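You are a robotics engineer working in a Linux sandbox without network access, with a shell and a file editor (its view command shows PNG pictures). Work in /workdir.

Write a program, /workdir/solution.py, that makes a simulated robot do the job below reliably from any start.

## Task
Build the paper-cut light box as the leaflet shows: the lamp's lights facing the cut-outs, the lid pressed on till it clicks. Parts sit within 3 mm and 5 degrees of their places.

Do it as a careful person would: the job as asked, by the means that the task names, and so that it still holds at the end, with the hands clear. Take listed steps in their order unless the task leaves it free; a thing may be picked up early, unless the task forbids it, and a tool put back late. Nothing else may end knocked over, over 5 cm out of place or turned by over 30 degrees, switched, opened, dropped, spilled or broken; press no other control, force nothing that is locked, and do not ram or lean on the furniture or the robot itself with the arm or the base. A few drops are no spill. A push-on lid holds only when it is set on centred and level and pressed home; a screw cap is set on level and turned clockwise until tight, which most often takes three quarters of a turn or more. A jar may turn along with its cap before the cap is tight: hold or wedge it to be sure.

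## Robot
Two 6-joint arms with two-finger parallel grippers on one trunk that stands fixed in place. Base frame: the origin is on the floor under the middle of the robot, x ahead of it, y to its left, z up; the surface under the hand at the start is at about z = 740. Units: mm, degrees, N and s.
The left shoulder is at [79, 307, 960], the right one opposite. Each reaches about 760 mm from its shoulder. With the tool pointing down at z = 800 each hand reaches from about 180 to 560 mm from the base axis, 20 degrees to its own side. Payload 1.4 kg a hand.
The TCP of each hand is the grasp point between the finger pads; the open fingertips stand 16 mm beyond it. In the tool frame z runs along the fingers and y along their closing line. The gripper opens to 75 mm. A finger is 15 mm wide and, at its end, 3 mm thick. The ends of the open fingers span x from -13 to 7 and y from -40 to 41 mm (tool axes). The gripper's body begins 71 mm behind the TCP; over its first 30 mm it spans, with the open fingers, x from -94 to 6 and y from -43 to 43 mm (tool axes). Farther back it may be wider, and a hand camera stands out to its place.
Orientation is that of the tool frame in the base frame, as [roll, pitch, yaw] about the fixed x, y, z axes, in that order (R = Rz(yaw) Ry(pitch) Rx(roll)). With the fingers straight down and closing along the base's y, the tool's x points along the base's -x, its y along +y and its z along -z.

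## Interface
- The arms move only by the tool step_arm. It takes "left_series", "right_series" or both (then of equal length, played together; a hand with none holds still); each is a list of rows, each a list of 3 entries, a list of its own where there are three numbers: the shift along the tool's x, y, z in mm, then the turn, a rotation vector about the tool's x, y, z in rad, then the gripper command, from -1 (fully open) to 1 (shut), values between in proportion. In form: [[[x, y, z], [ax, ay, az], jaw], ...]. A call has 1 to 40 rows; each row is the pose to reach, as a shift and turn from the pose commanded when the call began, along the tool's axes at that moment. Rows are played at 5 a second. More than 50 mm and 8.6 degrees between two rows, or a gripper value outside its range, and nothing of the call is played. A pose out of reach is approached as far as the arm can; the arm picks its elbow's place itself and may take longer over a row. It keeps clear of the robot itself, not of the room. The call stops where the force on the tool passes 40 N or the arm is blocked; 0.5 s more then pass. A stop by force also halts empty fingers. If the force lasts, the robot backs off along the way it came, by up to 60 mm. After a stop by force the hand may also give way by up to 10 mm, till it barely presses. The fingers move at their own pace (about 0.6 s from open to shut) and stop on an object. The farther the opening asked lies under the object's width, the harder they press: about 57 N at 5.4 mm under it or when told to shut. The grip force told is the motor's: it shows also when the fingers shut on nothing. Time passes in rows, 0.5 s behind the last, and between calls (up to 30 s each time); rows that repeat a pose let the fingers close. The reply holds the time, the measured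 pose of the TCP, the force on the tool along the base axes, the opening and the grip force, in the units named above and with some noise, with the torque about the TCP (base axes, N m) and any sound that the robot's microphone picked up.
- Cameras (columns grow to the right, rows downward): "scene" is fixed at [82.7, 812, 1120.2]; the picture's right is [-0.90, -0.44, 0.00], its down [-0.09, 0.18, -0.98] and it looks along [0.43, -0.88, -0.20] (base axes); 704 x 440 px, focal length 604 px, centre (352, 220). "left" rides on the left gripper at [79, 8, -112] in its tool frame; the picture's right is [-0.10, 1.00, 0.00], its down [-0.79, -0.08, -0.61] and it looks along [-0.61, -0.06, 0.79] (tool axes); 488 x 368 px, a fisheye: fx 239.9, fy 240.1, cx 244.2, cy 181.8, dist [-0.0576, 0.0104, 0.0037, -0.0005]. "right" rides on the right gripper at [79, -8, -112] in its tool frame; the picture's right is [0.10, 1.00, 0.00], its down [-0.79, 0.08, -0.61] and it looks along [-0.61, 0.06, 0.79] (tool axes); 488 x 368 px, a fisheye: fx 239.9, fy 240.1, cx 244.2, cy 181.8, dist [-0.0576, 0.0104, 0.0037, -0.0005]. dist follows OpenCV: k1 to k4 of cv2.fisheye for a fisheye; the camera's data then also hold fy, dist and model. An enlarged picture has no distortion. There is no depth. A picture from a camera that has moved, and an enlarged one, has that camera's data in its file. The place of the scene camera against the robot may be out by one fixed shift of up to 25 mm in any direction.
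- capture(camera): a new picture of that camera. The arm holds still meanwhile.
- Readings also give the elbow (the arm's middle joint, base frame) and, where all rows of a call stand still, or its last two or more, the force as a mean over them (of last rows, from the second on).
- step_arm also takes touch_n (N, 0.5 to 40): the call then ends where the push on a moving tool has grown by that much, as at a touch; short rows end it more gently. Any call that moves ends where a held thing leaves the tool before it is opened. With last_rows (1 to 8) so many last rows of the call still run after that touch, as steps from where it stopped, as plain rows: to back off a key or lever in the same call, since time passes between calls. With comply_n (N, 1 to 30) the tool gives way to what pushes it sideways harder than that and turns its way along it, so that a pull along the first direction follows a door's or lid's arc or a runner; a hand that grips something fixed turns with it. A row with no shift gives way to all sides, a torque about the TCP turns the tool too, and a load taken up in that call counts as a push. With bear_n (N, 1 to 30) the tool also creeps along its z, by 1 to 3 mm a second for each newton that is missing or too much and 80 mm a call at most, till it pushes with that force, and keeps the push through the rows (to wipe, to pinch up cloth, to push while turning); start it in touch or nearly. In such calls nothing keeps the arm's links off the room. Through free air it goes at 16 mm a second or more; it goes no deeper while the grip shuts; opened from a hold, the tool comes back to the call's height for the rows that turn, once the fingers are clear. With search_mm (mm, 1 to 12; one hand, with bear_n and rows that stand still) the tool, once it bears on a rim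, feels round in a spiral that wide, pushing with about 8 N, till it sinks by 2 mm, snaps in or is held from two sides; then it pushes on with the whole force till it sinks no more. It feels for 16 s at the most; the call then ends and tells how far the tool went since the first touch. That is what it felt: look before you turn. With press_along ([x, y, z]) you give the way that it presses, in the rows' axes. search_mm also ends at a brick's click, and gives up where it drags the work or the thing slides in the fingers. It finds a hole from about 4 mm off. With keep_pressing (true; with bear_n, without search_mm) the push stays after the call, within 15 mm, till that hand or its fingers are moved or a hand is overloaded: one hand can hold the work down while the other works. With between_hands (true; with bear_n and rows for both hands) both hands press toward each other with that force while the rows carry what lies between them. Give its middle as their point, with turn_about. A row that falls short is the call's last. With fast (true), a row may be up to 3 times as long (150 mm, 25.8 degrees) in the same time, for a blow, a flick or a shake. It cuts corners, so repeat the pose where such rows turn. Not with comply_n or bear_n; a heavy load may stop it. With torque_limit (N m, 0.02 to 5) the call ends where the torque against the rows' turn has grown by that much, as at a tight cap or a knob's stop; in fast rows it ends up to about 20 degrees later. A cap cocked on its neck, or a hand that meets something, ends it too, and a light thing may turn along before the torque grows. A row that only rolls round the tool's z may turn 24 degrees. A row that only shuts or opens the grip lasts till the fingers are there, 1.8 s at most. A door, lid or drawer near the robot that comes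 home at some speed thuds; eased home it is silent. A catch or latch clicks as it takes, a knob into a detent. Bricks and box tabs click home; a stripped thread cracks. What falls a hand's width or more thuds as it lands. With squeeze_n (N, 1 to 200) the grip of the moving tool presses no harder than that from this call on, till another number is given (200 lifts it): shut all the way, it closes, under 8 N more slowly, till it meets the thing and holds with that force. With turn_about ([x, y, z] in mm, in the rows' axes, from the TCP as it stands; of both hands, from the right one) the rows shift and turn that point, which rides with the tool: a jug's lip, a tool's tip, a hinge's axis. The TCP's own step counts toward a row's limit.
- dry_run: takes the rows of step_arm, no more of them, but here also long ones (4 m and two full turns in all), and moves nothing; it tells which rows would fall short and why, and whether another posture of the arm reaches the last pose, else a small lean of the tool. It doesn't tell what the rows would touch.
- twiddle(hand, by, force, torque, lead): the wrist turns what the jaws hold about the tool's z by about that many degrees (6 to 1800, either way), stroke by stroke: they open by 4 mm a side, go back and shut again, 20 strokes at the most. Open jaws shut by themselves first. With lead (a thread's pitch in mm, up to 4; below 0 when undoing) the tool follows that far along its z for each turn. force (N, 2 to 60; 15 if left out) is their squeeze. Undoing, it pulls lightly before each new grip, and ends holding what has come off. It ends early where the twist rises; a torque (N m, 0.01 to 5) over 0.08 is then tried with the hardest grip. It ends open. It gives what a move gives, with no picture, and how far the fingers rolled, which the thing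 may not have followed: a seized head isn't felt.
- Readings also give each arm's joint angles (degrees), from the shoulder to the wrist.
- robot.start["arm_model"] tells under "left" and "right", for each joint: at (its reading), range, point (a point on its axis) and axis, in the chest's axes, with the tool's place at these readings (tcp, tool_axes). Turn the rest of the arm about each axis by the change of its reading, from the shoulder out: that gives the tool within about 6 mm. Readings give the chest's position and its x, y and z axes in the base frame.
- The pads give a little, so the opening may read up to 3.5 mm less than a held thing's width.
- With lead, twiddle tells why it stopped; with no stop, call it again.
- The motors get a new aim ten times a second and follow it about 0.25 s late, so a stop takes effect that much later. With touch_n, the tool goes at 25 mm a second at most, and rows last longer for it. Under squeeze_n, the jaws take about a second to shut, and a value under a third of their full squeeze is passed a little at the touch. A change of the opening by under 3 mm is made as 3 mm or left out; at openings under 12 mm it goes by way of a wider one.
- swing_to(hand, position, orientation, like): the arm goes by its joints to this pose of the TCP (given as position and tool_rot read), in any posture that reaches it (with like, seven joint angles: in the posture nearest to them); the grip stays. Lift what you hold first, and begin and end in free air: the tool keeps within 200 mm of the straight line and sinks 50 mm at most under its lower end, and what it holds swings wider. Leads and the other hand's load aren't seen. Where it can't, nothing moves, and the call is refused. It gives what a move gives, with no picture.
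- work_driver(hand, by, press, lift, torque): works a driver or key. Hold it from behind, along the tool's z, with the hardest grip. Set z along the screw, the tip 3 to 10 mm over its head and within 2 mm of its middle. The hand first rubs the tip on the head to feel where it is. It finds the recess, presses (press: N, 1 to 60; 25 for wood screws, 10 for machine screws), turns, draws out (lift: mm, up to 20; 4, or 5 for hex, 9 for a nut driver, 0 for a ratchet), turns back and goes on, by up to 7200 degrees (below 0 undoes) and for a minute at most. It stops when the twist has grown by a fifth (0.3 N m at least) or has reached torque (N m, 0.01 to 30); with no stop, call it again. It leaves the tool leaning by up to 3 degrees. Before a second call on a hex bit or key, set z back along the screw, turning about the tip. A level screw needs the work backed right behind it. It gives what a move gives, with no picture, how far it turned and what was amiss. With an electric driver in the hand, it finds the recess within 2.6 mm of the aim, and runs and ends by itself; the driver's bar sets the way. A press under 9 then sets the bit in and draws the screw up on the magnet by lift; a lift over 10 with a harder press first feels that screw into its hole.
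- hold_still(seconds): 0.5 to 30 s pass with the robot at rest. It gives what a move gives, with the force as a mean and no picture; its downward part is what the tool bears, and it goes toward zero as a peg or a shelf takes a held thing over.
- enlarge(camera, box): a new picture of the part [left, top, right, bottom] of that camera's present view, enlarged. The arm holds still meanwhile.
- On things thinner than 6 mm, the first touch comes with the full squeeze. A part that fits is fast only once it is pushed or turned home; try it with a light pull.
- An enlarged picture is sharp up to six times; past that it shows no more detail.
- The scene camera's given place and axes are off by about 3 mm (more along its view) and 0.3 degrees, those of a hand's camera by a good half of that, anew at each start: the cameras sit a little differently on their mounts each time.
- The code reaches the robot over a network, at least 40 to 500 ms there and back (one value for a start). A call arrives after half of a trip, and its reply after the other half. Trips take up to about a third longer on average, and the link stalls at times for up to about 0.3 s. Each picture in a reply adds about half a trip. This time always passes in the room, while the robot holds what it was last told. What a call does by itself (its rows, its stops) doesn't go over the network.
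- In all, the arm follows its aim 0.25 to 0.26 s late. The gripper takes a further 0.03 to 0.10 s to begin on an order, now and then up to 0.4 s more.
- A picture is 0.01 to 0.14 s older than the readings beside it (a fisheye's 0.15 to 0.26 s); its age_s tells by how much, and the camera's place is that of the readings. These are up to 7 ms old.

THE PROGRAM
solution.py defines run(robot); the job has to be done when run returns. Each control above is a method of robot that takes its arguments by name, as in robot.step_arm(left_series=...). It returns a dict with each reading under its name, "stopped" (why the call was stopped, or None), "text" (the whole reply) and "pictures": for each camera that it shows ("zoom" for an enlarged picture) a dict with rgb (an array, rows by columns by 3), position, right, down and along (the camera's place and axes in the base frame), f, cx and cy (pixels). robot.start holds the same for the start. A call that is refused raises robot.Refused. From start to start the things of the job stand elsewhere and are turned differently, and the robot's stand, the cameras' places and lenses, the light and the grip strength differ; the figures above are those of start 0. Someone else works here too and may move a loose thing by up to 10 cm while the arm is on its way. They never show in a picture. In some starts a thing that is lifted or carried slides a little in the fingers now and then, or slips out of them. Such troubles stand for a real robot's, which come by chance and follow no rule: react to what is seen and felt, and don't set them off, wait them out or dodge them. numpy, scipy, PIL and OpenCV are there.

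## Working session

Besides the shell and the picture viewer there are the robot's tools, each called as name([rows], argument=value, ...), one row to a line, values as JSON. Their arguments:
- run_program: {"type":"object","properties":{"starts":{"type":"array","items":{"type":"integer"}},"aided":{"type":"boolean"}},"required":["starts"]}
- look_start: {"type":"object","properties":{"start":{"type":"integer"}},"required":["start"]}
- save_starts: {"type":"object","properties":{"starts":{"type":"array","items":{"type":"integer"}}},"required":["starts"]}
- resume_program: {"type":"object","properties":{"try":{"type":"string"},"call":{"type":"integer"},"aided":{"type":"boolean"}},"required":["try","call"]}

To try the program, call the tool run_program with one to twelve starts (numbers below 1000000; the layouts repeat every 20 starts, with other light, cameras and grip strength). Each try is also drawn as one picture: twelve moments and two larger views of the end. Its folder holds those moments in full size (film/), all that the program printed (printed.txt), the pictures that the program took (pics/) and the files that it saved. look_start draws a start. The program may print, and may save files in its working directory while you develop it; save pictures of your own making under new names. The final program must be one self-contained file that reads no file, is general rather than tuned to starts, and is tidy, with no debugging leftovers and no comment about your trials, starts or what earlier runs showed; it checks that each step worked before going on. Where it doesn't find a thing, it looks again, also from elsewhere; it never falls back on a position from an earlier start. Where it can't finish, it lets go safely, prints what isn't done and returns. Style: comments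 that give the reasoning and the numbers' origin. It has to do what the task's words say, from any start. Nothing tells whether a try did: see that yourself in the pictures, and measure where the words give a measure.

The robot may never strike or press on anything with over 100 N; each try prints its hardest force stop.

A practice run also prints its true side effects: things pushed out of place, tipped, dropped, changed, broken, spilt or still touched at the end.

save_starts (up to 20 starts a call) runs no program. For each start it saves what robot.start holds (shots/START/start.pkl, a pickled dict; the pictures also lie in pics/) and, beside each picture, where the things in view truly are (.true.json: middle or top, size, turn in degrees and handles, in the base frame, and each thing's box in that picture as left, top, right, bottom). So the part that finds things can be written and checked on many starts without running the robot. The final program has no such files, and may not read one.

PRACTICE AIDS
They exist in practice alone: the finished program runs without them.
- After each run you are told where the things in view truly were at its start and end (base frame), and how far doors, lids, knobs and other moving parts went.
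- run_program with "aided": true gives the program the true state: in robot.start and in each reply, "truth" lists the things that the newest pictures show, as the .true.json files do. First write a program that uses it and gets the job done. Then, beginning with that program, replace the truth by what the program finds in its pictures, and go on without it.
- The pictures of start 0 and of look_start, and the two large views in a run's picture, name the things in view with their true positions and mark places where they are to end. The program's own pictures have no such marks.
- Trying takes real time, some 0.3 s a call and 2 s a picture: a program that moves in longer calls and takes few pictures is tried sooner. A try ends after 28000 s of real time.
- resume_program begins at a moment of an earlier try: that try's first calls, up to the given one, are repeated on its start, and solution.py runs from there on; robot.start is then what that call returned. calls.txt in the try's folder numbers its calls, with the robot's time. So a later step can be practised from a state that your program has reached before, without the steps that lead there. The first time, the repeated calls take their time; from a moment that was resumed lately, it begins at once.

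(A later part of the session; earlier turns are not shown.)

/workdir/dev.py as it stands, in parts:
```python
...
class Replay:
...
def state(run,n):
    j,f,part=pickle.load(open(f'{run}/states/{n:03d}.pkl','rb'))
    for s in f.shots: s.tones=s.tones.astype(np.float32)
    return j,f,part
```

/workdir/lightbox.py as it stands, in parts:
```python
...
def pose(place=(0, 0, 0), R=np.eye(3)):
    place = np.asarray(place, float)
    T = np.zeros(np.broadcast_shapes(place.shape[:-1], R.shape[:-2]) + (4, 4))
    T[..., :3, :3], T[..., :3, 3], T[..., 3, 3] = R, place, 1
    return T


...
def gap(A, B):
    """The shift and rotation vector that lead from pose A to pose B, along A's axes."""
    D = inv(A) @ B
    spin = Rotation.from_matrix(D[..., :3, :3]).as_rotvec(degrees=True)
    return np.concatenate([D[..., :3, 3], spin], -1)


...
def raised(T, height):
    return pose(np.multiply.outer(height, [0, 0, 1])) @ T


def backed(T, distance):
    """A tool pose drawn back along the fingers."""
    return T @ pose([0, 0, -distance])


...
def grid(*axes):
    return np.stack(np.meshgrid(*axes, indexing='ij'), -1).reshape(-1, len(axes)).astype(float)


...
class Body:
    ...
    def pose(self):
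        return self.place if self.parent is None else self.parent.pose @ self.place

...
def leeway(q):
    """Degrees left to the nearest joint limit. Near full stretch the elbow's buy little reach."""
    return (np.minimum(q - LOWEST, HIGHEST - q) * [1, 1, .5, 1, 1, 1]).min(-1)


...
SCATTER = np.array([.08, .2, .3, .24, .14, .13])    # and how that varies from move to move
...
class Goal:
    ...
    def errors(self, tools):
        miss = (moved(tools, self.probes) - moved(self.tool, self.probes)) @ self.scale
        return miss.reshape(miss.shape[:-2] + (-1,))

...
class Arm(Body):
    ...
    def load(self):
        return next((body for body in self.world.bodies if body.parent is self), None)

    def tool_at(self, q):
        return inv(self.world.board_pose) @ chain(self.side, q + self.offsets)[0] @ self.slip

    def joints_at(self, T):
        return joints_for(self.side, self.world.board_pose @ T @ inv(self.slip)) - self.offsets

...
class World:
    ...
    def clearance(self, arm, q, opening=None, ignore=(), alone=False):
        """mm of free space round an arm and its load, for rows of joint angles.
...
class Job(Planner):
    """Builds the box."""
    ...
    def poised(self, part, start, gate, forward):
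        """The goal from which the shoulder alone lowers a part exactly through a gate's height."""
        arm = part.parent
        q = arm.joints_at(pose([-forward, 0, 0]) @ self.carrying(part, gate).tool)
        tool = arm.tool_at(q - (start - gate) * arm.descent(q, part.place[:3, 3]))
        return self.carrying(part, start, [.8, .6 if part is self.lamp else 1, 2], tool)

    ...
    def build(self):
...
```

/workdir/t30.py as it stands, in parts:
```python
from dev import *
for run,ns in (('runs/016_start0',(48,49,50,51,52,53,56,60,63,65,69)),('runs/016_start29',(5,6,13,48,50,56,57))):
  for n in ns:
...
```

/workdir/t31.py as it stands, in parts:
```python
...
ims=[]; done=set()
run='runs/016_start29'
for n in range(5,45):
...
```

```bash
cd /workdir && cut -c1-220 runs/017_start101/printed.txt | head -70
```

```text
   [1 c8] lr brd 0.75 frm 0.70 [60.5 -0.5  0.1] anc [557, 586]
    mat lid True [-99.7 -61.1   0.    0.   -0.  -70.7]
board [419.57 -20.13 746.4   -0.06   0.01   1.77] [('snowman', array([  20., -225.])), ('fir tree', array([-90., 225.])), ('village', array([ -90., -225.])), ('mountain', array([100., 225.])), ('night sky', array([  5., 
== snowman t=88 c8 right th 36.0 cam low tcp [ 0.   0.6 98.9]
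   [2 c11] r brd 0.67 frm 0.51 [60.4 -0.4  0.1] anc [471] part 0.67/107 at [  20.  -224.9    0.    -0.     0.1   -0.1] th 35.8 cam low tcp [ -2.4   4.9 131.2] n [ 0.5 -0.7] w 38.1
    settle 0.9->0.9 in 0 
    search frame 0.46
    mat frame True [56.5  2.  -0.  -0.  -0.   2.9]
   [3 c13] r brd 0.70 frm 0.60 [56.5  2.   2.9] anc [516] part 0.75/114 at [  19.8 -224.8    0.    -0.     0.    -0.2] th 36.4 cam low tcp [  0.6  -1.  115.7] n [0.  0.2] w 38.1
    settle 0.7->0.7 in 0 
   [4 c15] r brd 0.68 frm 0.62 [56.6  2.   2.9] anc [523] part 0.77/120 at [  19.6 -224.6    0.    -0.     0.1   -0.3] th 36.0 cam low tcp [ 1.1 -0.7 99.3] n [-0.3  0.3] w 38.1
    settle 1.1->0.5 in 1 
  grip right 0 -> 1.1 c17
   [5 c24] lr brd 0.77 frm 0.78 [60.3 -1.1  0. ] anc [773, 913] part 0.41/403 seat [ -8.4 -10.6 132.9   0.3   0.4   4.5] th 35.1 cam low tcp [ 0.6 12.7 97.6] n [-1.1  0.8] w 1.1
    settle 2.0->0.8 in 5 
    search snowman 0.39
   [6 c34] lr brd 0.74 frm 0.73 [60.1 -1.5  0. ] anc [774, 816] part 0.50/433 seat [  2.3  13.2 118.9   1.2   0.5  -0.7] th 34.9 cam low tcp [-3.9  3.2 98.8] n [0.8 2.1] w 1.1
    settle 11.5->1.6 in 8 [[0.0, -0.1, 0.1, -0.2, 0.0, -0.1], [0.5, 1.4, 0.9, 0.9, 0.8, 0.6]]
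   [7 c46] lr brd 0.75 frm 0.72 [60.2 -1.4 -0. ] anc [780, 772] part 0.50/424 seat [  2.3   2.5 121.1   0.5   0.5   0.2] th 35.0 cam low tcp [-4.1  3.1 99. ] n [1.  2.1] w 1.1
    settle 1.5->2.4 in 8 [[0.0, -0.1, 0.1, -0.2, 0.0, -0.0], [0.5, 1.4, 0.9, 0.9, 0.8, 0.6]]
   [8 c58] lr brd 0.74 frm 0.73 [60.1 -1.6  0. ] anc [793, 784] part 0.52/422 seat [  3.1   2.1 121.7   0.4   0.4   0. ] th 35.1 cam low tcp [-3.9  3.2 98.8] n [1. 2.] w 1.1
    settle 2.2->2.6 in 8 [[0.1, -0.1, 0.1, -0.2, 0.0, 0.0], [0.5, 1.4, 0.9, 0.9, 0.8, 0.6]]
   [9 c70] lr brd 0.75 frm 0.74 [60.1 -1.5  0. ] anc [798, 817] part 0.51/423 seat [  3.9   0.9 121.7   0.1   0.2  -0.3] th 35.1 cam low tcp [-3.8  3.  98.7] n [0.9 2. ] w 1.1
    settle 3.2->2.0 in 8 [[0.1, -0.1, 0.1, -0.2, -0.1, 0.1], [0.5, 1.4, 0.9, 0.9, 0.8, 0.6]]
   [10 c82] lr brd 0.74 frm 0.71 [60.2 -1.4  0. ] anc [787, 796] part 0.48/417 seat [  4.4  -0.6 119.    0.1   0.6  -0. ] th 35.0 cam low tcp [ -6.1   5.  100.3] n [1.1 2.2] w 1.1
    settle 4.2->1.8 in 8 [[0.0, -0.1, 0.1, -0.2, -0.1, -0.1], [0.5, 1.4, 0.9, 0.9, 0.8, 0.6]]
    search snowman 0.48
   [11 c94] lr brd 0.75 frm 0.72 [60.2 -1.4 -0. ] anc [777, 787] part 0.49/420 seat [  2.8   1.6 120.9   0.1   0.5   0.2] th 35.1 cam low tcp [ -6.2   4.7 100.5] n [1.2 2.2] w 1.1
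  dip [  0.5  -0.3 100.6  -1.1   2.5   0.1] c96
    search snowman 0.49
   [12 c99] lr brd 0.78 frm 0.71 [59.9 -2.1 -0.4] anc [453, 438] part 0.49/158 seat [ 2.5 -1.3 76.1  1.3  0.  -0. ] th 33.9 cam low tcp [ -6.5   6.8 102.5] n [1.5 2.3] w 1.1
   [13 c102] lr brd 0.68 frm 0.58 [58.9 -2.3 -0.8] anc [409, 364] part 0.57/131 seat [ 0.3 -0.9 44.8  0.2  0.1 -1.5] th 34.5 cam low tcp [ -6.8   3.4 102.4] n [2.1 2.6] w 1.1
  FAIL slide_down
    search frame 0.22
    mat frame False [59.4  0.3 -0.   0.  -0.  -0.5]
    search snowman 0.46
   [14 c109] lr brd 0.62 frm 0.22 [59.2  3.4 -0.7] anc [311, 465] part 0.47/461 seat [-11.4 -10.6 120.9  -2.    2.3   0.7] th 33.9 cam low tcp [ -5.9   3.7 108.8] n [1.5 2.5] w 1.1
    search frame 0.18
    mat frame False [60.1  3.2 -0.   0.  -0.  -1.2]
   [15 c115] lr brd 0.60 frm 0.19 [61.1  0.4 -1.5] anc [291, 419] part 0.49/409 seat [ -8.3  -5.7 128.   -1.3   2.1   0.1] th 34.6 cam low tcp [ -6.2   7.  105.6] n [1.8 2.6] w 1.1
    search frame 0.20
    mat frame False [60.1 -0.6 -0.   0.  -0.  -1.2]
    search snowman 0.47
   [16 c121] lr brd 0.62 frm 0.23 [58.2  1.1 -0.5] anc [260, 434] part 0.48/417 seat [ -2.8  -5.  129.8  -1.    0.8  -1.3] th 35.4 cam low tcp [ -6.2   7.4 102.6] n [1.9 2.6] w 1.1
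    search frame 0.21
    mat frame False [58.4  1.5 -0.   0.  -0.  -0.4]
    search snowman 0.48
   [17 c126] lr brd 0.63 frm 0.24 [56.9 -1.3  0.4] anc [425, 441] part 0.49/481 seat [ -1.3   1.8 130.   -1.    0.9  -2.5] th 35.4 cam low tcp [ -6.    1.  103.8] n [1.6 2.5] w 1.1
Traceback (most recent call last):
  File "solution.py", line 6, in run
    try: j.build()
         ~~~~~~~^^
  File "/workdir/lightbox.py", line 1501, in build
    self.fit(part)
    ~~~~~~~~^^^^^^
  File "/workdir/lightbox.py", line 1480, in fit
    self.bring_over(part)
    ~~~~~~~~~~~~~~~^^^^^^
  File "/workdir/lightbox.py", line 1403, in bring_over
    raise Trouble(f'the {part.name} is not seen over the frame')
lightbox.Trouble: the snowman is not seen over the frame

time 641.7903742790222 calls 126
```

```bash
cd /workdir && grep -n "== lid" runs/017_start119/printed.txt; sed -n '/== lid/,$p' runs/017_start119/printed.txt | cut -c1-200 | head -90
```

```text
115:== lid t=1057 c288 right th 0.0 cam low tcp [-1.3  2.2 35.5]
== lid t=1057 c288 right th 0.0 cam low tcp [-1.3  2.2 35.5]
   [55 c291] r brd 0.77 frm 0.65 [59.9 -0.7 -0.1] anc [580] part 0.91/157 at [-95.5 -44.    0.   -0.   -0.   -7.8] th 1.4 cam top tcp [ 3.8  6.1 73.5] n [-28.7   0.3] w 60.2
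    settle 0.6->0.6 in 0 
   [56 c293] r brd 0.73 frm 0.68 [60.  -0.7 -0.1] anc [462] part 0.92/147 at [-95.6 -44.3   0.    0.   -0.   -7.7] th -0.5 cam low tcp [-2.9  2.7 49.1] n [-28.5   0.4] w 60.2
    settle 1.6->1.0 in 1 
   [57 c296] r brd 0.73 frm 0.69 [60.  -0.6 -0.1] anc [391] part 0.94/150 at [-95.7 -44.    0.    0.   -0.   -7.8] th 0.2 cam top tcp [ 0.2  2.9 35.5] n [-28.7   0.1] w 60.2
    settle 1.4->0.5 in 2 
  grip right 0 -> 22.8 c299
   [58 c308] lr brd 0.84 frm 0.75 [59.9 -0.1 -0.1] anc [485, 301] part 0.79/556 seat [  0.3  -2.5 133.   -0.4  -0.3  -0.1] th 0.3 cam top tcp [-1.2  2.2 35.4] n [-28.6  -0.5] w 22.8
    settle 2.5->0.7 in 2 
   [59 c315] lr brd 0.85 frm 0.79 [60.3 -1.1 -0.2] anc [395, 258] part 0.81/556 seat [  0.4   2.9 120.6   0.9  -0.5  -0. ] th 0.1 cam top tcp [-0.6  2.9 35.1] n [-28.8  -0.7] w 22.8
    settle 2.3->0.5 in 1 
   [60 c320] lr brd 0.75 frm 0.83 [62.1 -1.   0.1] anc [376, 418] part 0.77/558 seat [  0.1   2.8 121.7   0.6  -0.7  -0. ] th 0.1 cam top tcp [-1.5  2.9 35.9] n [-28.8  -0.6] w 22.8
    settle 2.1->0.9 in 2 
   [61 c326] lr brd 0.78 frm 0.76 [63.7 -0.8 -0.2] anc [356, 469] part 0.67/554 seat [ -0.   -1.5 118.3  -0.2  -0.4  -0. ] th 0.4 cam top tcp [-1.7  2.2 35.8] n [-28.9  -0.3] w 22.8
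    settle 2.1->0.7 in 4 
   [62 c334] lr brd 0.57 frm 0.75 [64.4 -1.3  0.1] anc [331, 428] part 0.67/554 seat [  0.2  -1.7 121.    0.4  -0.5  -0.1] th 0.6 cam top tcp [-1.7  2.6 36.1] n [-28.9  -0.5] w 22.8
    settle 2.4->0.7 in 2 
   [63 c340] lr brd 0.45 frm 0.82 [65.6 -1.2  0.9] anc [382, 349] part 0.72/564 seat [  0.   10.5 127.5   1.5   0.3  -0.1] th -0.0 cam low tcp [-2.1  3.  35.7] n [-28.9   0.2] w 22.8
    settle 10.0->4.0 in 8 [[-0.2, -0.0, -0.4, -0.0, 1.4, -0.4], [0.6, 1.6, 1.2, 0.8, 1.4, 0.7]]
   [64 c352] lr brd 0.52 frm 0.75 [64.8 -2.1  1.2] anc [380, 184] part 0.78/563 seat [  0.5   9.4 124.8   0.3   1.   -0.5] th 0.4 cam top tcp [-2.1  2.4 35.5] n [-29.3   0.4] w 22.8
  FAIL line_up
   [65 c359] lr brd 0.71 frm 0.70 [64.2 -4.6  0.1] anc [473, 411] part 0.76/585 seat [  1.2  -1.8 126.5  -0.8  -1.1   0.2] th 0.2 cam top tcp [-1.3  2.8 35.9] n [-29.2  -0.8] w 22.8
    settle 3.7->1.2 in 8 [[-0.2, -0.2, -0.4, -0.2, 0.5, -0.2], [0.6, 1.7, 1.2, 0.9, 1.6, 0.7]]
   [66 c371] lr brd 0.69 frm 0.71 [61.2 -3.4 -0.2] anc [501, 336] part 0.78/581 seat [ -0.5   2.3 122.3   1.6  -0.3  -0.2] th -2.0 cam low tcp [-2.   3.3 35.3] n [-29.6   1. ] w 22.8
    settle 2.4->0.6 in 3 
   [67 c378] lr brd 0.71 frm 0.69 [61.1 -2.9  0.1] anc [505, 356] part 0.75/583 seat [  3.2  -1.7 120.5  -0.1  -1.4  -0.9] th -1.7 cam low tcp [-1.5  3.2 35.5] n [-29.7   0.2] w 22.8
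    settle 4.1->0.7 in 2 
   [68 c384] lr brd 0.68 frm 0.69 [62.3 -3.8 -0.1] anc [495, 276] part 0.74/585 seat [ -1.    2.7 122.6   1.3  -0.2   0.6] th -2.4 cam low tcp [-2.   3.4 35. ] n [-29.7   1.3] w 22.8
    settle 3.7->1.0 in 5 
   [69 c393] lr brd 0.68 frm 0.68 [61.2 -3.1 -0.2] anc [519, 330] part 0.76/631 seat [  2.9  -0.6 120.7   0.7  -1.1   0.1] th -2.7 cam low tcp [-1.7  3.7 35.4] n [-29.8   0.9] w 22.8
    settle 2.4->0.5 in 3 
   [70 c400] lr brd 0.72 frm 0.70 [59.3  0.1 -0. ] anc [507, 364] part 0.78/581 seat [  8.1  -5.9 117.3  -0.3   0.   -0.8] th -2.2 cam low tcp [-1.5  3.  35.5] n [-29.9   0.5] w 22.8
    settle 10.0->1.3 in 8 [[-0.1, -0.2, -0.4, -0.1, -0.0, -0.1], [0.5, 1.9, 1.2, 0.9, 1.0, 0.8]]
   [71 c412] lr brd 0.77 frm 0.78 [59.5  1.8 -0.1] anc [466, 402] part 0.80/584 seat [ -0.    4.3 121.   -0.1   0.4   0. ] th -2.3 cam low tcp [-0.7  3.  34.9] n [-30.    0.3] w 22.8
  FAIL line_up
   [72 c418] lr brd 0.80 frm 0.76 [60.5  1.7 -0.1] anc [647, 179] part 0.74/568 seat [  0.4   6.4 137.1   0.4   0.8   0.1] th -2.6 cam low tcp [ 0.1  3.2 34.3] n [-30.    0.2] w 22.8
    settle 2.9->0.6 in 1 
   [73 c424] lr brd 0.77 frm 0.81 [60.3  1.3 -0.2] anc [547, 461] part 0.81/566 seat [  3.5  -1.1 118.   -0.1  -0.2  -0.4] th -1.9 cam low tcp [-2.   2.3 35.6] n [-30.2   0.8] w 22.8
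    settle 3.5->0.9 in 3 
   [74 c431] lr brd 0.82 frm 0.76 [60.5  0.3 -0.1] anc [530, 391] part 0.76/565 seat [  0.1   1.1 121.3   1.    0.1   0.1] th -2.4 cam low tcp [-0.5  3.1 34.7] n [-29.9   0.2] w 22.8
    settle 1.6->0.8 in 2 
   [75 c437] lr brd 0.80 frm 0.76 [60.3  0.6 -0.1] anc [532, 432] part 0.78/568 seat [  2.4  -1.3 120.5   0.1  -0.4  -0.2] th -1.9 cam low tcp [-1.6  2.8 35.9] n [-30.1   0.3] w 22.8
    settle 2.1->0.9 in 1 
   [76 c442] lr brd 0.79 frm 0.76 [60.3  1.  -0. ] anc [543, 384] part 0.78/567 seat [  1.9   0.6 121.3   0.7   0.    0. ] th -1.8 cam low tcp [-1.7  2.8 35.9] n [-30.1   0.4] w 22.8
  dip [  0.3  -0.3 112.2   0.1   1.2   0. ] c443
   [77 c445] lr brd 0.80 frm 0.77 [60.2  1.2 -0.1] anc [215, 185] part 0.85/275 seat [  0.   -0.6 112.2  -0.4   0.3  -0. ] th -1.2 cam low tcp [-0.9  2.6 36.2] n [-30.3  -0.4] w 22.8
  press 3 [-1.86, -0.53, 3.66] [ 0.   0.1  0.1 -0.1  0.2  0. ]
  press 6 [-2.97, -1.54, 7.46] [-0.   0.2  0.2 -0.2  0.3 -0. ]
  press 9 [-2.63, -0.92, 10.5] [-0.   0.3  0.3 -0.3  0.3 -0. ]
  press 12 [-1.79, -0.52, 13.37] [-0.   0.5  0.2 -0.3  0.3 -0. ]
   TEXT 450 heard: snap
  press 15 [-2.49, -0.75, 16.36] [-0.   0.6  0.4 -0.3  0.3 -0. ]
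  press 0 [-0.67, -0.6, 0.75] [-0.1 -0.3 -0.3  0.1 -0.3  0. ]
  grip right 54 -> 54.0 c452
   [78 c457] lr brd 0.82 frm 0.79 [60.3  1.6 -0.2] anc [712, 698] part 0.87/601 seat [  0.   -0.4 110.1  -0.5  -0.2  -0. ]
time 1603.7971804141998 calls 462
```

```bash
cd /workdir && cat mont.py; python -c "
import cv2,numpy as np
ims=[cv2.imread(f'runs/017_start119/fits/{n:03d}.jpg') for n in (59,61,63)]
cv2.imwrite('/tmp/v.png',np.vstack(ims))"
```

```text
import sys, cv2, numpy as np
def mont(files,out,cols=2,w=None,label=True):
    ims=[cv2.imread(f) if isinstance(f,str) else f for f in files]
    if w: ims=[cv2.resize(i,(w,int(i.shape[0]*w/i.shape[1])),interpolation=cv2.INTER_CUBIC if w>i.shape[1] else cv2.INTER_AREA) for i in ims]
    H=max(i.shape[0] for i in ims); W=max(i.shape[1] for i in ims)
    rows=(len(ims)+cols-1)//cols
    g=np.zeros((rows*H,cols*W,3),np.uint8)
    for k,i in enumerate(ims):
        r,c=divmod(k,cols); g[r*H:r*H+i.shape[0],c*W:c*W+i.shape[1]]=i
        if label and isinstance(files[k],str): cv2.putText(g,files[k].split('/')[-1][:-4],(c*W+3,r*H+12),0,.45,(0,255,255),1)
    cv2.imwrite(out,g)
if __name__=='__main__':
    mont(sys.argv[4:],sys.argv[1],int(sys.argv[2]),int(sys.argv[3]))
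```

View /tmp/v.png

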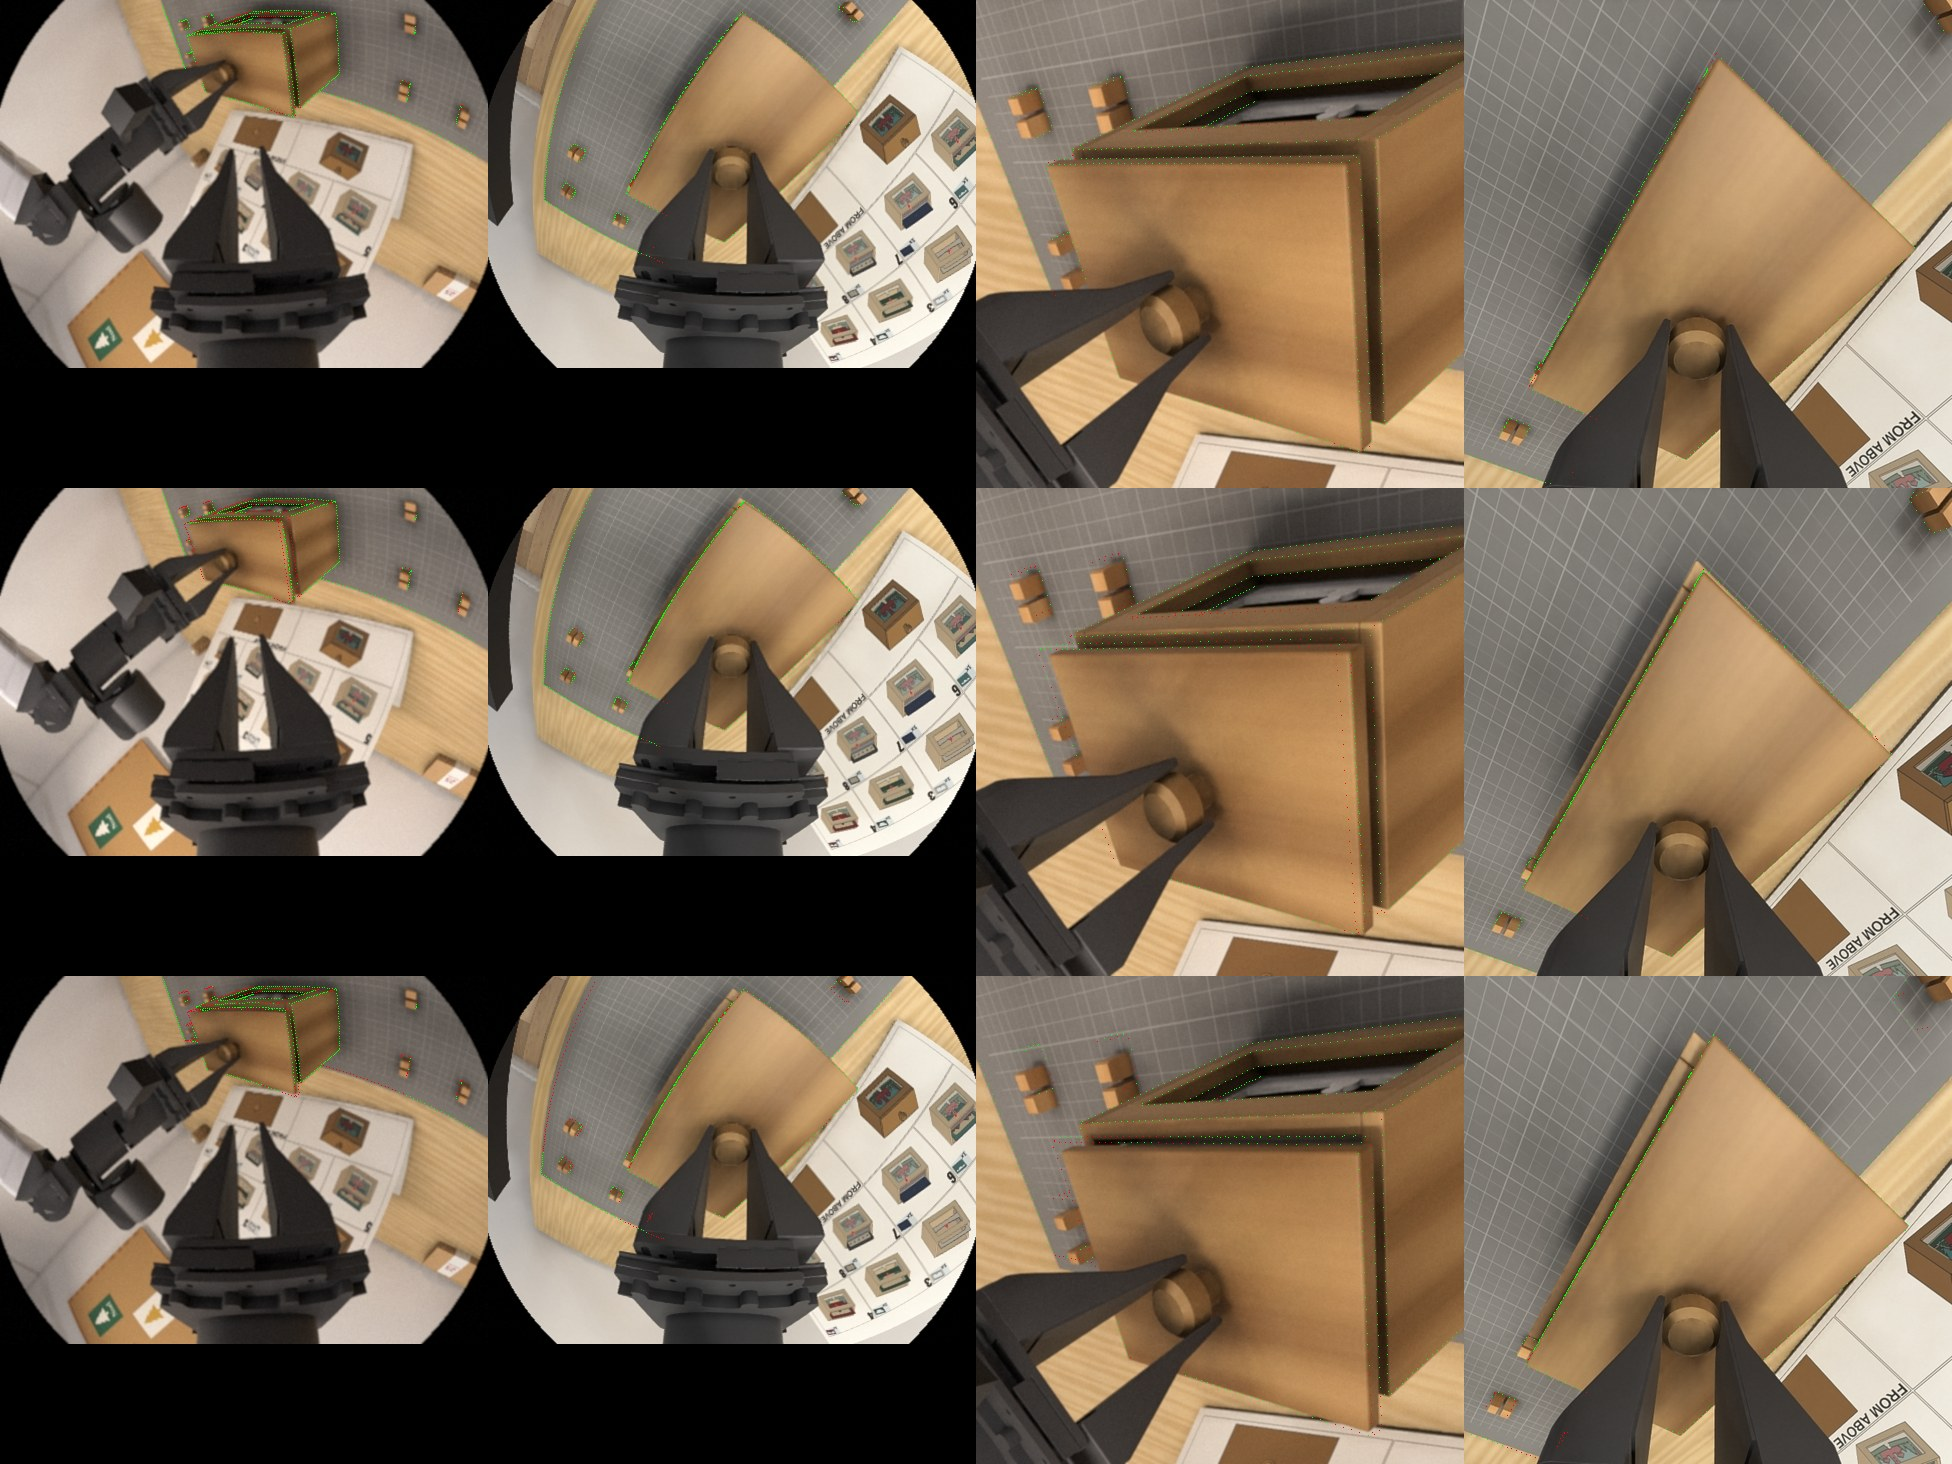

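```bash
cd /workdir && cat > t32.py <<'E'
from dev import *
run=sys.argv[1]; r=Replay(run+'/log.pkl'); j=Job(r)
sb=j.slide_board
def f(p):
    sb(p); j.robot=None; del j.slide_board; pickle.dump(j,open(run+'/slid.pkl','wb')); sys.exit()
j.slide_board=f
j.build()
E
(python t32.py runs/017_start100 & python t32.py runs/017_start103; wait); cat > t33.py <<'E'
from dev import *
for run in ('runs/017_start100','runs/017_start103'):
    j=pickle.load(open(run+'/slid.pkl','rb')); print(gap(pose(),j.board_pose))
    for a in j.arms:
        print(a.name,a.q,leeway(a.q),a.pose[:3,3])
        for up,back in ((0,0),(15,0),(40,0),(80,0),(120,0),(0,30),(0,60),(0,100),(40,60)):
            q=a.joints_at(backed(raised(a.pose,up),back)); print('  ',up,back,q.round(0),leeway(q).round(1),j.clearance(a,q[None]))
E
python t33.py; ls shots | head -3; python -c "
import json,glob
f=sorted(glob.glob('shots/*/pics/*scene*.true.json'))[0]; d=json.load(open(f)); print(json.dumps(d)[:2500])"
```

```text
[429.32 -84.24 746.68   0.06   0.06  -2.13]
left [ -5.34  26.86 129.29  29.33  57.11  83.43] 22.854096205827815 [-93.36 274.21  58.23]
   0 0 [ -5.  27. 129.  29.  57.  83.] 22.9 [19.36]
   15 0 [ -5.  24. 129.  33.  57.  83.] 23.2 [19.36]
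   40 0 [ -5.  20. 127.  39.  57.  83.] 24.0 [19.36]
   80 0 [ -5.  14. 123.  48.  57.  83.] 25.8 [34.25]
   120 0 [ -5.  10. 119.  57.  57.  83.] 28.2 [69.]
   0 30 [ -8.  23. 127.  37.  57.  80.] 24.0 [18.82]
   0 60 [-11.  20. 124.  45.  58.  76.] 25.5 [20.12]
   0 100 [-15.  17. 119.  56.  58.  72.] 28.0 [44.68]
   40 60 [-11.  15. 120.  55.  58.  76.] 27.4 [42.82]
right [-33.19  34.6  116.    44.73  64.81  54.81] 29.497830140732475 [ -90.72 -276.64   56.82]
   0 0 [-33.  35. 116.  45.  65.  55.] 29.5 [21.77]
   15 0 [-33.  32. 115.  48.  65.  55.] 29.8 [22.]
   40 0 [-33.  29. 114.  53.  65.  55.] 30.4 [22.]
   80 0 [-33.  23. 111.  61.  65.  55.] 27.0 [34.68]
   120 0 [-33.  20. 106.  70.  65.  55.] 18.5 [67.7]
   0 30 [-36.  32. 112.  52.  66.  52.] 31.3 [20.95]
   0 60 [-38.  31. 108.  59.  66.  50.] 28.9 [22.49]
   0 100 [-41.  29. 101.  69.  67.  47.] 19.5 [46.02]
   40 60 [-38.  26. 104.  67.  66.  50.] 20.9 [43.35]
[431.75  74.02 746.55   0.09  -0.11  -0.8 ]
left [-31.75  35.01 115.15  48.16  64.29  55.11] 29.925462793981076 [-91.8  275.42  55.64]
   0 0 [-32.  35. 115.  48.  64.  55.] 29.9 [19.92]
   15 0 [-32.  33. 115.  51.  64.  55.] 30.2 [21.06]
   40 0 [-32.  29. 113.  56.  64.  55.] 30.9 [21.06]
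   80 0 [-32.  24. 110.  64.  64.  55.] 24.0 [33.5]
   120 0 [-32.  21. 105.  72.  64.  55.] 15.7 [67.16]
   0 30 [-34.  33. 111.  55.  65.  53.] 31.8 [20.45]
   0 60 [-36.  31. 107.  62.  66.  50.] 25.8 [21.89]
   0 100 [-39.  30. 100.  72.  67.  48.] 16.4 [44.36]
   40 60 [-36.  27. 103.  70.  66.  50.] 17.9 [41.81]
right [ -4.6   24.31 134.92  22.18  58.11  86.61] 20.039890620100635 [ -87.83 -274.84   57.18]
   0 0 [ -5.  24. 135.  22.  58.  87.] 20.0 [20.37]
   15 0 [ -5.  21. 134.  26.  58.  87.] 20.4 [20.76]
   40 0 [ -5.  17. 133.  32.  58.  87.] 21.1 [20.76]
   80 0 [ -5.  10. 129.  42.  58.  87.] 23.0 [32.91]
   120 0 [ -5.   6. 124.  52.  58.  87.] 25.5 [66.87]
   0 30 [ -8.  20. 133.  31.  58.  83.] 21.0 [22.04]
   0 60 [-11.  16. 130.  39.  58.  79.] 22.4 [24.39]
   0 100 [-16.  12. 125.  50.  59.  74.] 24.8 [46.48]
   40 60 [-11.  10. 126.  49.  58.  79.] 24.4 [43.16]
0
1
10
{"time_s": 0.0, "things": [{"name": "snowman cut-out", "centre": [490.0, -300.0, 798.0], "size": [139.0, 2.0, 100.0], "yaw": -90.0, "tilt": 0, "foot_top_z": [748.0, 848.0], "box": [403, 227, 429, 291]}, {"name": "fir tree cut-out", "centre": [380.0, 150.0, 798.0], "size": [139.0, 2.0, 100.0], "yaw": -90.0, "tilt": 0, "foot_top_z": [748.0, 848.0], "box": [352, 295, 398, 409]}, {"name": "village cut-out", "centre": [380.0, -300.0, 798.0], "size": [139.0, 2.0, 100.0], "yaw": -90.0, "tilt": 0, "foot_top_z": [748.0, 848.0], "box": [459, 231, 481, 297]}, {"name": "mountain cut-out", "centre": [570.0, 150.0, 798.0], "size": [139.0, 2.0, 100.0], "yaw": -90.0, "tilt": 0, "foot_top_z": [748.0, 848.0], "box": [218, 278, 280, 378]}, {"name": "night sky cut-out", "centre": [475.0, 150.0, 798.0], "size": [139.0, 2.0, 100.0], "yaw": -90.0, "tilt": 0, "foot_top_z": [748.0, 848.0], "box": [281, 286, 336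, 393]}, {"name": "battery lamp panel", "centre": [585.0, -300.0, 797.0], "size": [138.0, 15.0, 98.0], "yaw": -90.0, "tilt": 0, "foot_top_z": [748.0, 846.0], "box": [370, 223, 389, 240]}, {"name": "light box lid", "centre": [384.0, -117.0, 767.0], "size": [156.0, 96.0, 38.0], "yaw": 53.0, "tilt": 0, "foot_top_z": [748.0, 786.0], "box": [387, 295, 494, 334]}, {"name": "light box board", "centre": [470.0, -75.0, 753.0], "size": [700.0, 300.0, 26.0], "yaw": -90.0, "tilt": 0, "foot_top_z": [740.0, 766.0], "box": [163, 260, 514, 440]}, {"name": "light box frame", "centre": [530.0, -75.0, 806.0], "size": [156.0, 96.0, 116.0], "yaw": -90.0, "tilt": 0, "foot_top_z": [748.0, 864.0], "box": [300, 236, 393, 333]}]}
```

```bash
cd /workdir && python - <<'E'
import pickle
L=pickle.load(open('runs/017_start110/log.pkl','rb'))
for n,k,o in L[-4:]:
    print(n,{a:(len(b) if isinstance(b,list) else b) for a,b in k.items()}); print('  ',o['text'][:900].replace('\n',' | '))
n,k,o=L[-1]
print([r[0] for r in list(k.values())[0]])
E
```

```text
step_arm {'right_series': 5}
   time_s: 615.7 | left_position: [402.3, -35.0, 906.0] | left_tool_rot: [177.8, 60.7, 87.4] | left_wrist_force: [-0.6, -0.9, -1.5] | left_torque: [-0.03, -0.02, 0.03] | left_gripper_width: 15.0 | left_grip_force: 0.1 | left_joint angles: [31.8, 24.5, 0.0, 107.9, 4.5, 42.1, -39.6] | left_elbow: [170.0, 232.0, 1200.0] | right_position: [439.7, -248.1, 842.3] | right_tool_rot: [-178.2, 34.7, -85.4] | right_wrist_force: [-0.3, 0.5, 0.6] | right_torque: [0.02, 0.03, 0.01] | right_gripper_width: 51.0 | right_grip_force: 0.0 | right_joint angles: [-1.0, 30.5, 0.0, 99.0, 52.2, 55.3, -95.5] | right_elbow: [214.1, -303.1, 1188.1] | right joints allow a turn about the tool's z of: [220.0, -20.0] | chest position: [-0.1, -0.1, 960.1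] | chest axes: [[1.0, 0.0, 0.0], [0.0, 1.0, 0.0], [0.0, 0.0, 1.0]]
capture {'camera': 'right'}
   taken
step_arm {'right_series': 5}
   time_s: 618.1 | left_position: [402.4, -35.1, 906.1] | left_tool_rot: [177.8, 60.7, 87.4] | left_wrist_force: [0.2, -0.8, -1.3] | left_mean force: [0.56, -0.62, -1.33] | left_torque: [-0.03, 0.01, -0.01] | left_gripper_width: 15.0 | left_grip_force: 0.1 | left_joint angles: [31.8, 24.5, 0.0, 107.9, 4.5, 42.1, -39.6] | left_elbow: [170.0, 232.0, 1200.0] | right_position: [439.8, -248.0, 842.3] | right_tool_rot: [-178.1, 34.7, -85.4] | right_wrist_force: [-0.1, 0.2, 1.0] | right_mean force: [0.1, -0.13, 0.47] | right_torque: [-0.02, 0.01, -0.01] | right_gripper_width: 14.2 | right_grip_force: 57.3 | right_joint angles: [-1.0, 30.5, 0.0, 99.0, 52.1, 55.3, -95.5] | right_elbow: [214.1, -303.1, 1188.1] | right joints allow a turn about the tool's z of: [220.0, -20.0] | chest position: [-0.1, -0.1, 960.1] | chest axes: [[1.0, 0.0, 0.0], [0.0, 1.0, 0.0], [0.0, 0.0, 1.0]]
step_arm {'right_series': 11}
   time_s: 620.6 | left_position: [402.4, -35.1, 906.3] | left_tool_rot: [177.8, 60.7, 87.4] | left_wrist_force: [0.5, -0.6, -1.3] | left_torque: [-0.07, -0.02, 0.02] | left_gripper_width: 15.0 | left_grip_force: 0.1 | left_joint angles: [31.8, 24.5, 0.0, 107.8, 4.5, 42.1, -39.6] | left_elbow: [170.0, 232.0, 1200.0] | right_position: [438.9, -248.2, 867.2] | right_tool_rot: [-179.2, 34.8, -86.0] | right_wrist_force: [2.3, -0.2, -2.6] | right_torque: [0.0, 0.02, -0.04] | right_gripper_width: 0.0 | right_grip_force: 43.7 | right_joint angles: [-1.1, 28.9, 0.0, 95.4, 58.3, 55.3, -95.6] | right_elbow: [207.1, -303.1, 1190.8] | right joints allow a turn about the tool's z of: [220.0, -20.0] | chest position: [-0.1, -0.1, 960.1] | chest axes: [[1.0, 0.0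, 0.0], [0.0, 1.0, 0.0], [0.0, 0.0, 1.0]] | stopped in row 11 (right hand): the held thing left the tool; the commanded pose is now the measured one
[[-7.338770486975477, -3.9242426904928607, -10.685998645414656], [-9.503626362659588, -3.9248077968641155, -13.772517082538798], [-11.668230890791733, -3.924934246320447, -16.85861579379548], [-13.832577176383836, -3.9246284458859577, -19.9442858454903], [-15.99665846661884, -3.923896724137478, -23.029518495646016], [-18.160468145368668, -3.9227453110383976, -26.114305183364536], [-20.32399972697931, -3.9211803176939384, -29.198637517133534], [-22.487246849321878, -3.9192077160152508, -32.28250726207398], [-22.487246849321878, -3.9192077160152508, -32.28250726207398], [-22.487246849321878, -3.9192077160152508, -32.28250726207398], [-17.690678700776175, -1.5745116691425096, -25.115948357544426]]
```

```bash
cd /workdir && python - <<'E'
import pickle,numpy as np
np.set_printoptions(precision=2,suppress=True,linewidth=200)
L=pickle.load(open('runs/017_start101/log.pkl','rb'))
q0=None
for i,(n,k,o) in enumerate(L[:60]):
    if n=='step_arm' and 'right_series' in k:
        q=np.delete(o['right_joint angles'],2)
        if i>22: print(i,len(k['right_series']),q,q-q0,np.array(k['right_series'][-1][0]),o['right_wrist_force'])
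        q0=q
E
grep -c settle runs/017_start1{07,10,14,19}/printed.txt; grep -h "settle.* in [6-8]" runs/017_start1{07,10,14}/printed.txt | cut -c1-120
```

```text
25 8 [ 29.5  34.8  65.5  60.   58.5 -55.1] [ 1.3 -1.   5.7 -9.5  2.5  5.9] [-1.18 -9.5  15.43] [6.2, 2.4, 1.1]
26 4 [ 29.5  34.4  65.9  59.8  58.5 -54.3] [ 0.  -0.4  0.4 -0.2  0.   0.8] [-1.07 -0.02 -1.34] [8.5, 2.7, 3.9]
27 4 [ 29.5  33.6  65.9  59.8  58.5 -55.2] [ 0.  -0.8  0.   0.   0.  -0.9] [ 0.04  0.55 -0.46] [1.5, 0.3, 0.3]
28 4 [ 29.5  33.7  65.9  59.8  58.1 -55.2] [ 0.   0.1  0.   0.  -0.4  0. ] [0.3  0.3  0.78] [-1.1, -0.9, -1.3]
29 4 [ 29.6  34.2  65.8  59.8  58.3 -54.8] [ 0.1  0.5 -0.1  0.   0.2  0.4] [ 0.64 -0.24  0.9 ] [-3.1, -1.6, -1.7]
30 4 [ 29.5  34.2  65.9  59.8  58.3 -54.9] [-0.1  0.   0.1  0.   0.  -0.1] [ 0.6  -0.2   0.49] [-0.2, 0.1, -0.2]
35 5 [ 28.5  33.8  65.8  61.2  58.3 -57.3] [-1.  -0.4 -0.1  1.4  0.  -2.4] [ 6.32  0.26 -8.01] [2.7, 0.8, 0.2]
36 4 [ 28.6  33.8  65.8  61.7  58.3 -57.3] [0.1 0.  0.  0.5 0.  0. ] [0.4 0.4 0.1] [-0.9, 0.0, 0.4]
37 4 [ 28.4  33.8  65.9  61.6  58.  -57.3] [-0.2  0.   0.1 -0.1 -0.3  0. ] [ 0.19 -0.28 -0.2 ] [5.4, 1.0, 1.3]
38 4 [ 28.5  33.8  65.8  61.7  58.1 -57.3] [ 0.1  0.  -0.1  0.1  0.1  0. ] [0.19 0.04 0.09] [-5.2, -2.0, -1.8]
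39 4 [ 28.6  33.8  65.7  61.7  58.3 -57.3] [ 0.1  0.  -0.1  0.   0.2  0. ] [-0.04  0.01  0.2 ] [-4.7, -1.8, -2.5]
40 4 [ 28.5  33.8  65.8  61.7  58.  -57.3] [-0.1  0.   0.1  0.  -0.3  0. ] [-0.12 -0.15 -0.29] [0.4, 0.9, 0.0]
41 4 [ 28.5  33.8  65.8  61.7  58.  -57.3] [0. 0. 0. 0. 0. 0.] [ 0.03 -0.04 -0.06] [2.1, 2.2, 0.7]
42 4 [ 28.5  33.8  65.7  61.7  58.  -57.3] [ 0.   0.  -0.1  0.   0.   0. ] [0.12 0.06 0.08] [-3.2, -2.3, -1.7]
47 4 [ 28.6  33.8  65.6  61.7  58.4 -57.3] [ 0.1  0.  -0.1  0.   0.4  0. ] [-0.13  0.05  0.13] [-4.3, -1.7, -1.9]
48 4 [ 28.6  33.8  65.6  61.7  58.4 -57.1] [0.  0.  0.  0.  0.  0.2] [-0.46 -0.11 -0.31] [-3.1, -1.1, -1.4]
49 4 [ 28.6  33.8  65.6  61.7  58.4 -57.1] [0. 0. 0. 0. 0. 0.] [-0.22  0.13  0.03] [-1.2, -0.7, -1.3]
50 4 [ 28.5  33.8  65.6  61.7  58.4 -57.1] [-0.1  0.   0.   0.   0.   0. ] [-0.05 -0.02 -0.08] [-2.0, -0.8, -1.1]
51 4 [ 28.5  33.8  65.6  61.7  58.3 -56.5] [ 0.   0.   0.   0.  -0.1  0.6] [ 0.42 -0.19 -0.31] [2.2, 1.1, 0.2]
52 4 [ 28.5  33.8  65.7  61.7  58.3 -56.7] [ 0.   0.   0.1  0.   0.  -0.2] [-0.05 -0.1  -0.01] [2.7, 1.0, 1.3]
53 4 [ 28.5  33.8  65.7  61.7  58.3 -56.7] [0. 0. 0. 0. 0. 0.] [0.04 0.03 0.  ] [2.1, 0.3, 0.7]
54 4 [ 28.5  33.8  65.6  61.7  58.2 -57.2] [ 0.   0.  -0.1  0.  -0.1 -0.5] [-0.05  0.13  0.08] [-0.8, -0.8, -0.9]
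59 4 [ 28.5  33.8  65.6  61.7  58.2 -57.1] [0.  0.  0.  0.  0.  0.1] [-0.11  0.06 -0.01] [-1.6, -0.2, -0.6]
runs/017_start107/printed.txt:34
runs/017_start110/printed.txt:31
runs/017_start114/printed.txt:34
runs/017_start119/printed.txt:48
    settle 1.8->1.2 in 8 [[-0.0, -0.5, 0.2, -1.1, -0.5, -0.2], [0.6, 1.1, 1.1, 1.0, 1.0, 0.6]]
    settle 2.2->0.9 in 6 
    settle 1.8->0.8 in 7 
    settle 3.0->0.9 in 6 
    settle 2.3->3.3 in 8 [[-0.1, 0.0, -0.2, -0.3, -0.2, 0.1], [0.5, 1.0, 0.9, 0.8, 1.0, 0.6]]
    settle 1.8->1.6 in 8 [[-0.1, 0.0, -0.2, -0.3, -0.2, 0.1], [0.5, 1.0, 0.9, 0.8, 1.0, 0.6]]
    settle 2.2->1.7 in 8 [[-0.1, 0.0, -0.2, -0.3, -0.2, 0.0], [0.6, 1.0, 0.9, 0.8, 1.0, 0.6]]
    settle 1.2->1.5 in 8 [[-0.0, -0.6, -0.4, -0.8, -0.6, -0.0], [0.4, 1.7, 1.0, 1.0, 1.0, 0.5]]
    settle 3.9->1.1 in 8 [[-0.0, -0.6, -0.4, -0.8, -0.6, -0.3], [0.4, 1.7, 1.0, 1.0, 1.0, 0.6]]
```

```bash
cd /workdir && cat > t34.py <<'E'
from dev import *
rng=np.random.default_rng(0)
C=grid(*[(0,1)]*6)[1:]
def step_for(error,J,w,lim,pen):
    A=J*C[:,None,:]
    S=-np.linalg.solve(np.swapaxes(A,1,2)@A+.1*np.eye(6),(np.swapaxes(A,1,2)@error)[...,None])[...,0]
    S*=abs(S)>.1
    res=error+S@J.T
    cost=(res**2).sum(1)+w*((J*SCATTER)**2).sum(0)@(S!=0).T+.1*(S*S).sum(1)+1000*~S.any(1)+pen*(abs(res).max(1)>lim)
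    return S[cost.argmin()]
cases=[]
for run,ns in (('runs/017_start101',[7]),('runs/017_start119',[7,14,22,30,38,46,50,60]),('runs/016_start0',[7,15,23,30,50]),('runs/016_start29',[6,14,50])):
    for n in ns:
        j,f,part=state(run,n); a=part and part.parent
        if a not in j.arms: continue
        g=j.poised(part,121,105,0); q=a.joints_at(g.tool)
        e=g.errors(a.tool_at(q+np.r_[np.zeros((1,6)),np.eye(6)*.1])); cases.append((e[1:]-e[0]).T/.1)
print(len(cases))
for w,lim,pen in ((.5,1,0),(.25,1,0),(.1,1,0),(.5,1,100),(.5,.9,100),(.5,.8,100),(.25,1,100),(.5,1,5),(.25,1,3),(1,1,100)):
    out=[]
    for J in cases:
        R=[];F=[]
        for t in range(60):
            d=rng.normal(size=6)*SCATTER*1.3
            for r in range(9):
                e=J@d
                if abs(e).max()<1 or r==8: break
                s=step_for(e,J,w,lim,pen); d=d+s+(s!=0)*rng.normal(size=6)*SCATTER
            R.append(r); F.append(abs(e).max())
        out.append((np.mean(R),np.mean(np.array(F)>1.3),np.mean(np.array(F)>2)))
    out=np.array(out); print(w,lim,pen,out.mean(0),out[:,1].round(2))
E
python t34.py
```

```text
17
0.5 1 0 [1.97 0.   0.  ] [0.   0.02 0.   0.   0.   0.   0.   0.   0.   0.   0.   0.   0.   0.   0.   0.   0.  ]
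0.25 1 0 [1.82 0.   0.  ] [0.02 0.   0.   0.02 0.   0.   0.02 0.   0.   0.   0.   0.   0.   0.   0.   0.   0.  ]
0.1 1 0 [1.97 0.   0.  ] [0.   0.   0.   0.   0.   0.   0.02 0.   0.02 0.02 0.   0.   0.   0.   0.   0.   0.  ]
0.5 1 100 [1.82 0.   0.  ] [0.   0.   0.   0.   0.   0.   0.02 0.   0.02 0.   0.   0.   0.   0.   0.   0.   0.  ]
0.5 0.9 100 [1.79 0.   0.  ] [0.   0.   0.   0.   0.   0.   0.   0.02 0.   0.   0.   0.   0.   0.02 0.   0.   0.  ]
0.5 0.8 100 [1.75 0.   0.  ] [0.   0.   0.   0.   0.   0.   0.   0.   0.   0.   0.   0.   0.   0.02 0.   0.   0.  ]
0.25 1 100 [1.86 0.   0.  ] [0.   0.   0.   0.   0.   0.   0.   0.02 0.   0.   0.   0.02 0.   0.   0.   0.   0.  ]
0.5 1 5 [1.9 0.  0. ] [0.   0.   0.02 0.   0.   0.   0.   0.   0.   0.   0.   0.   0.   0.   0.   0.   0.  ]
0.25 1 3 [1.94 0.   0.  ] [0.   0.   0.   0.   0.   0.   0.02 0.   0.   0.   0.   0.   0.   0.   0.   0.   0.  ]
1 1 100 [1.91 0.   0.  ] [0.   0.   0.02 0.02 0.   0.   0.   0.   0.   0.   0.   0.   0.   0.   0.   0.   0.  ]
```

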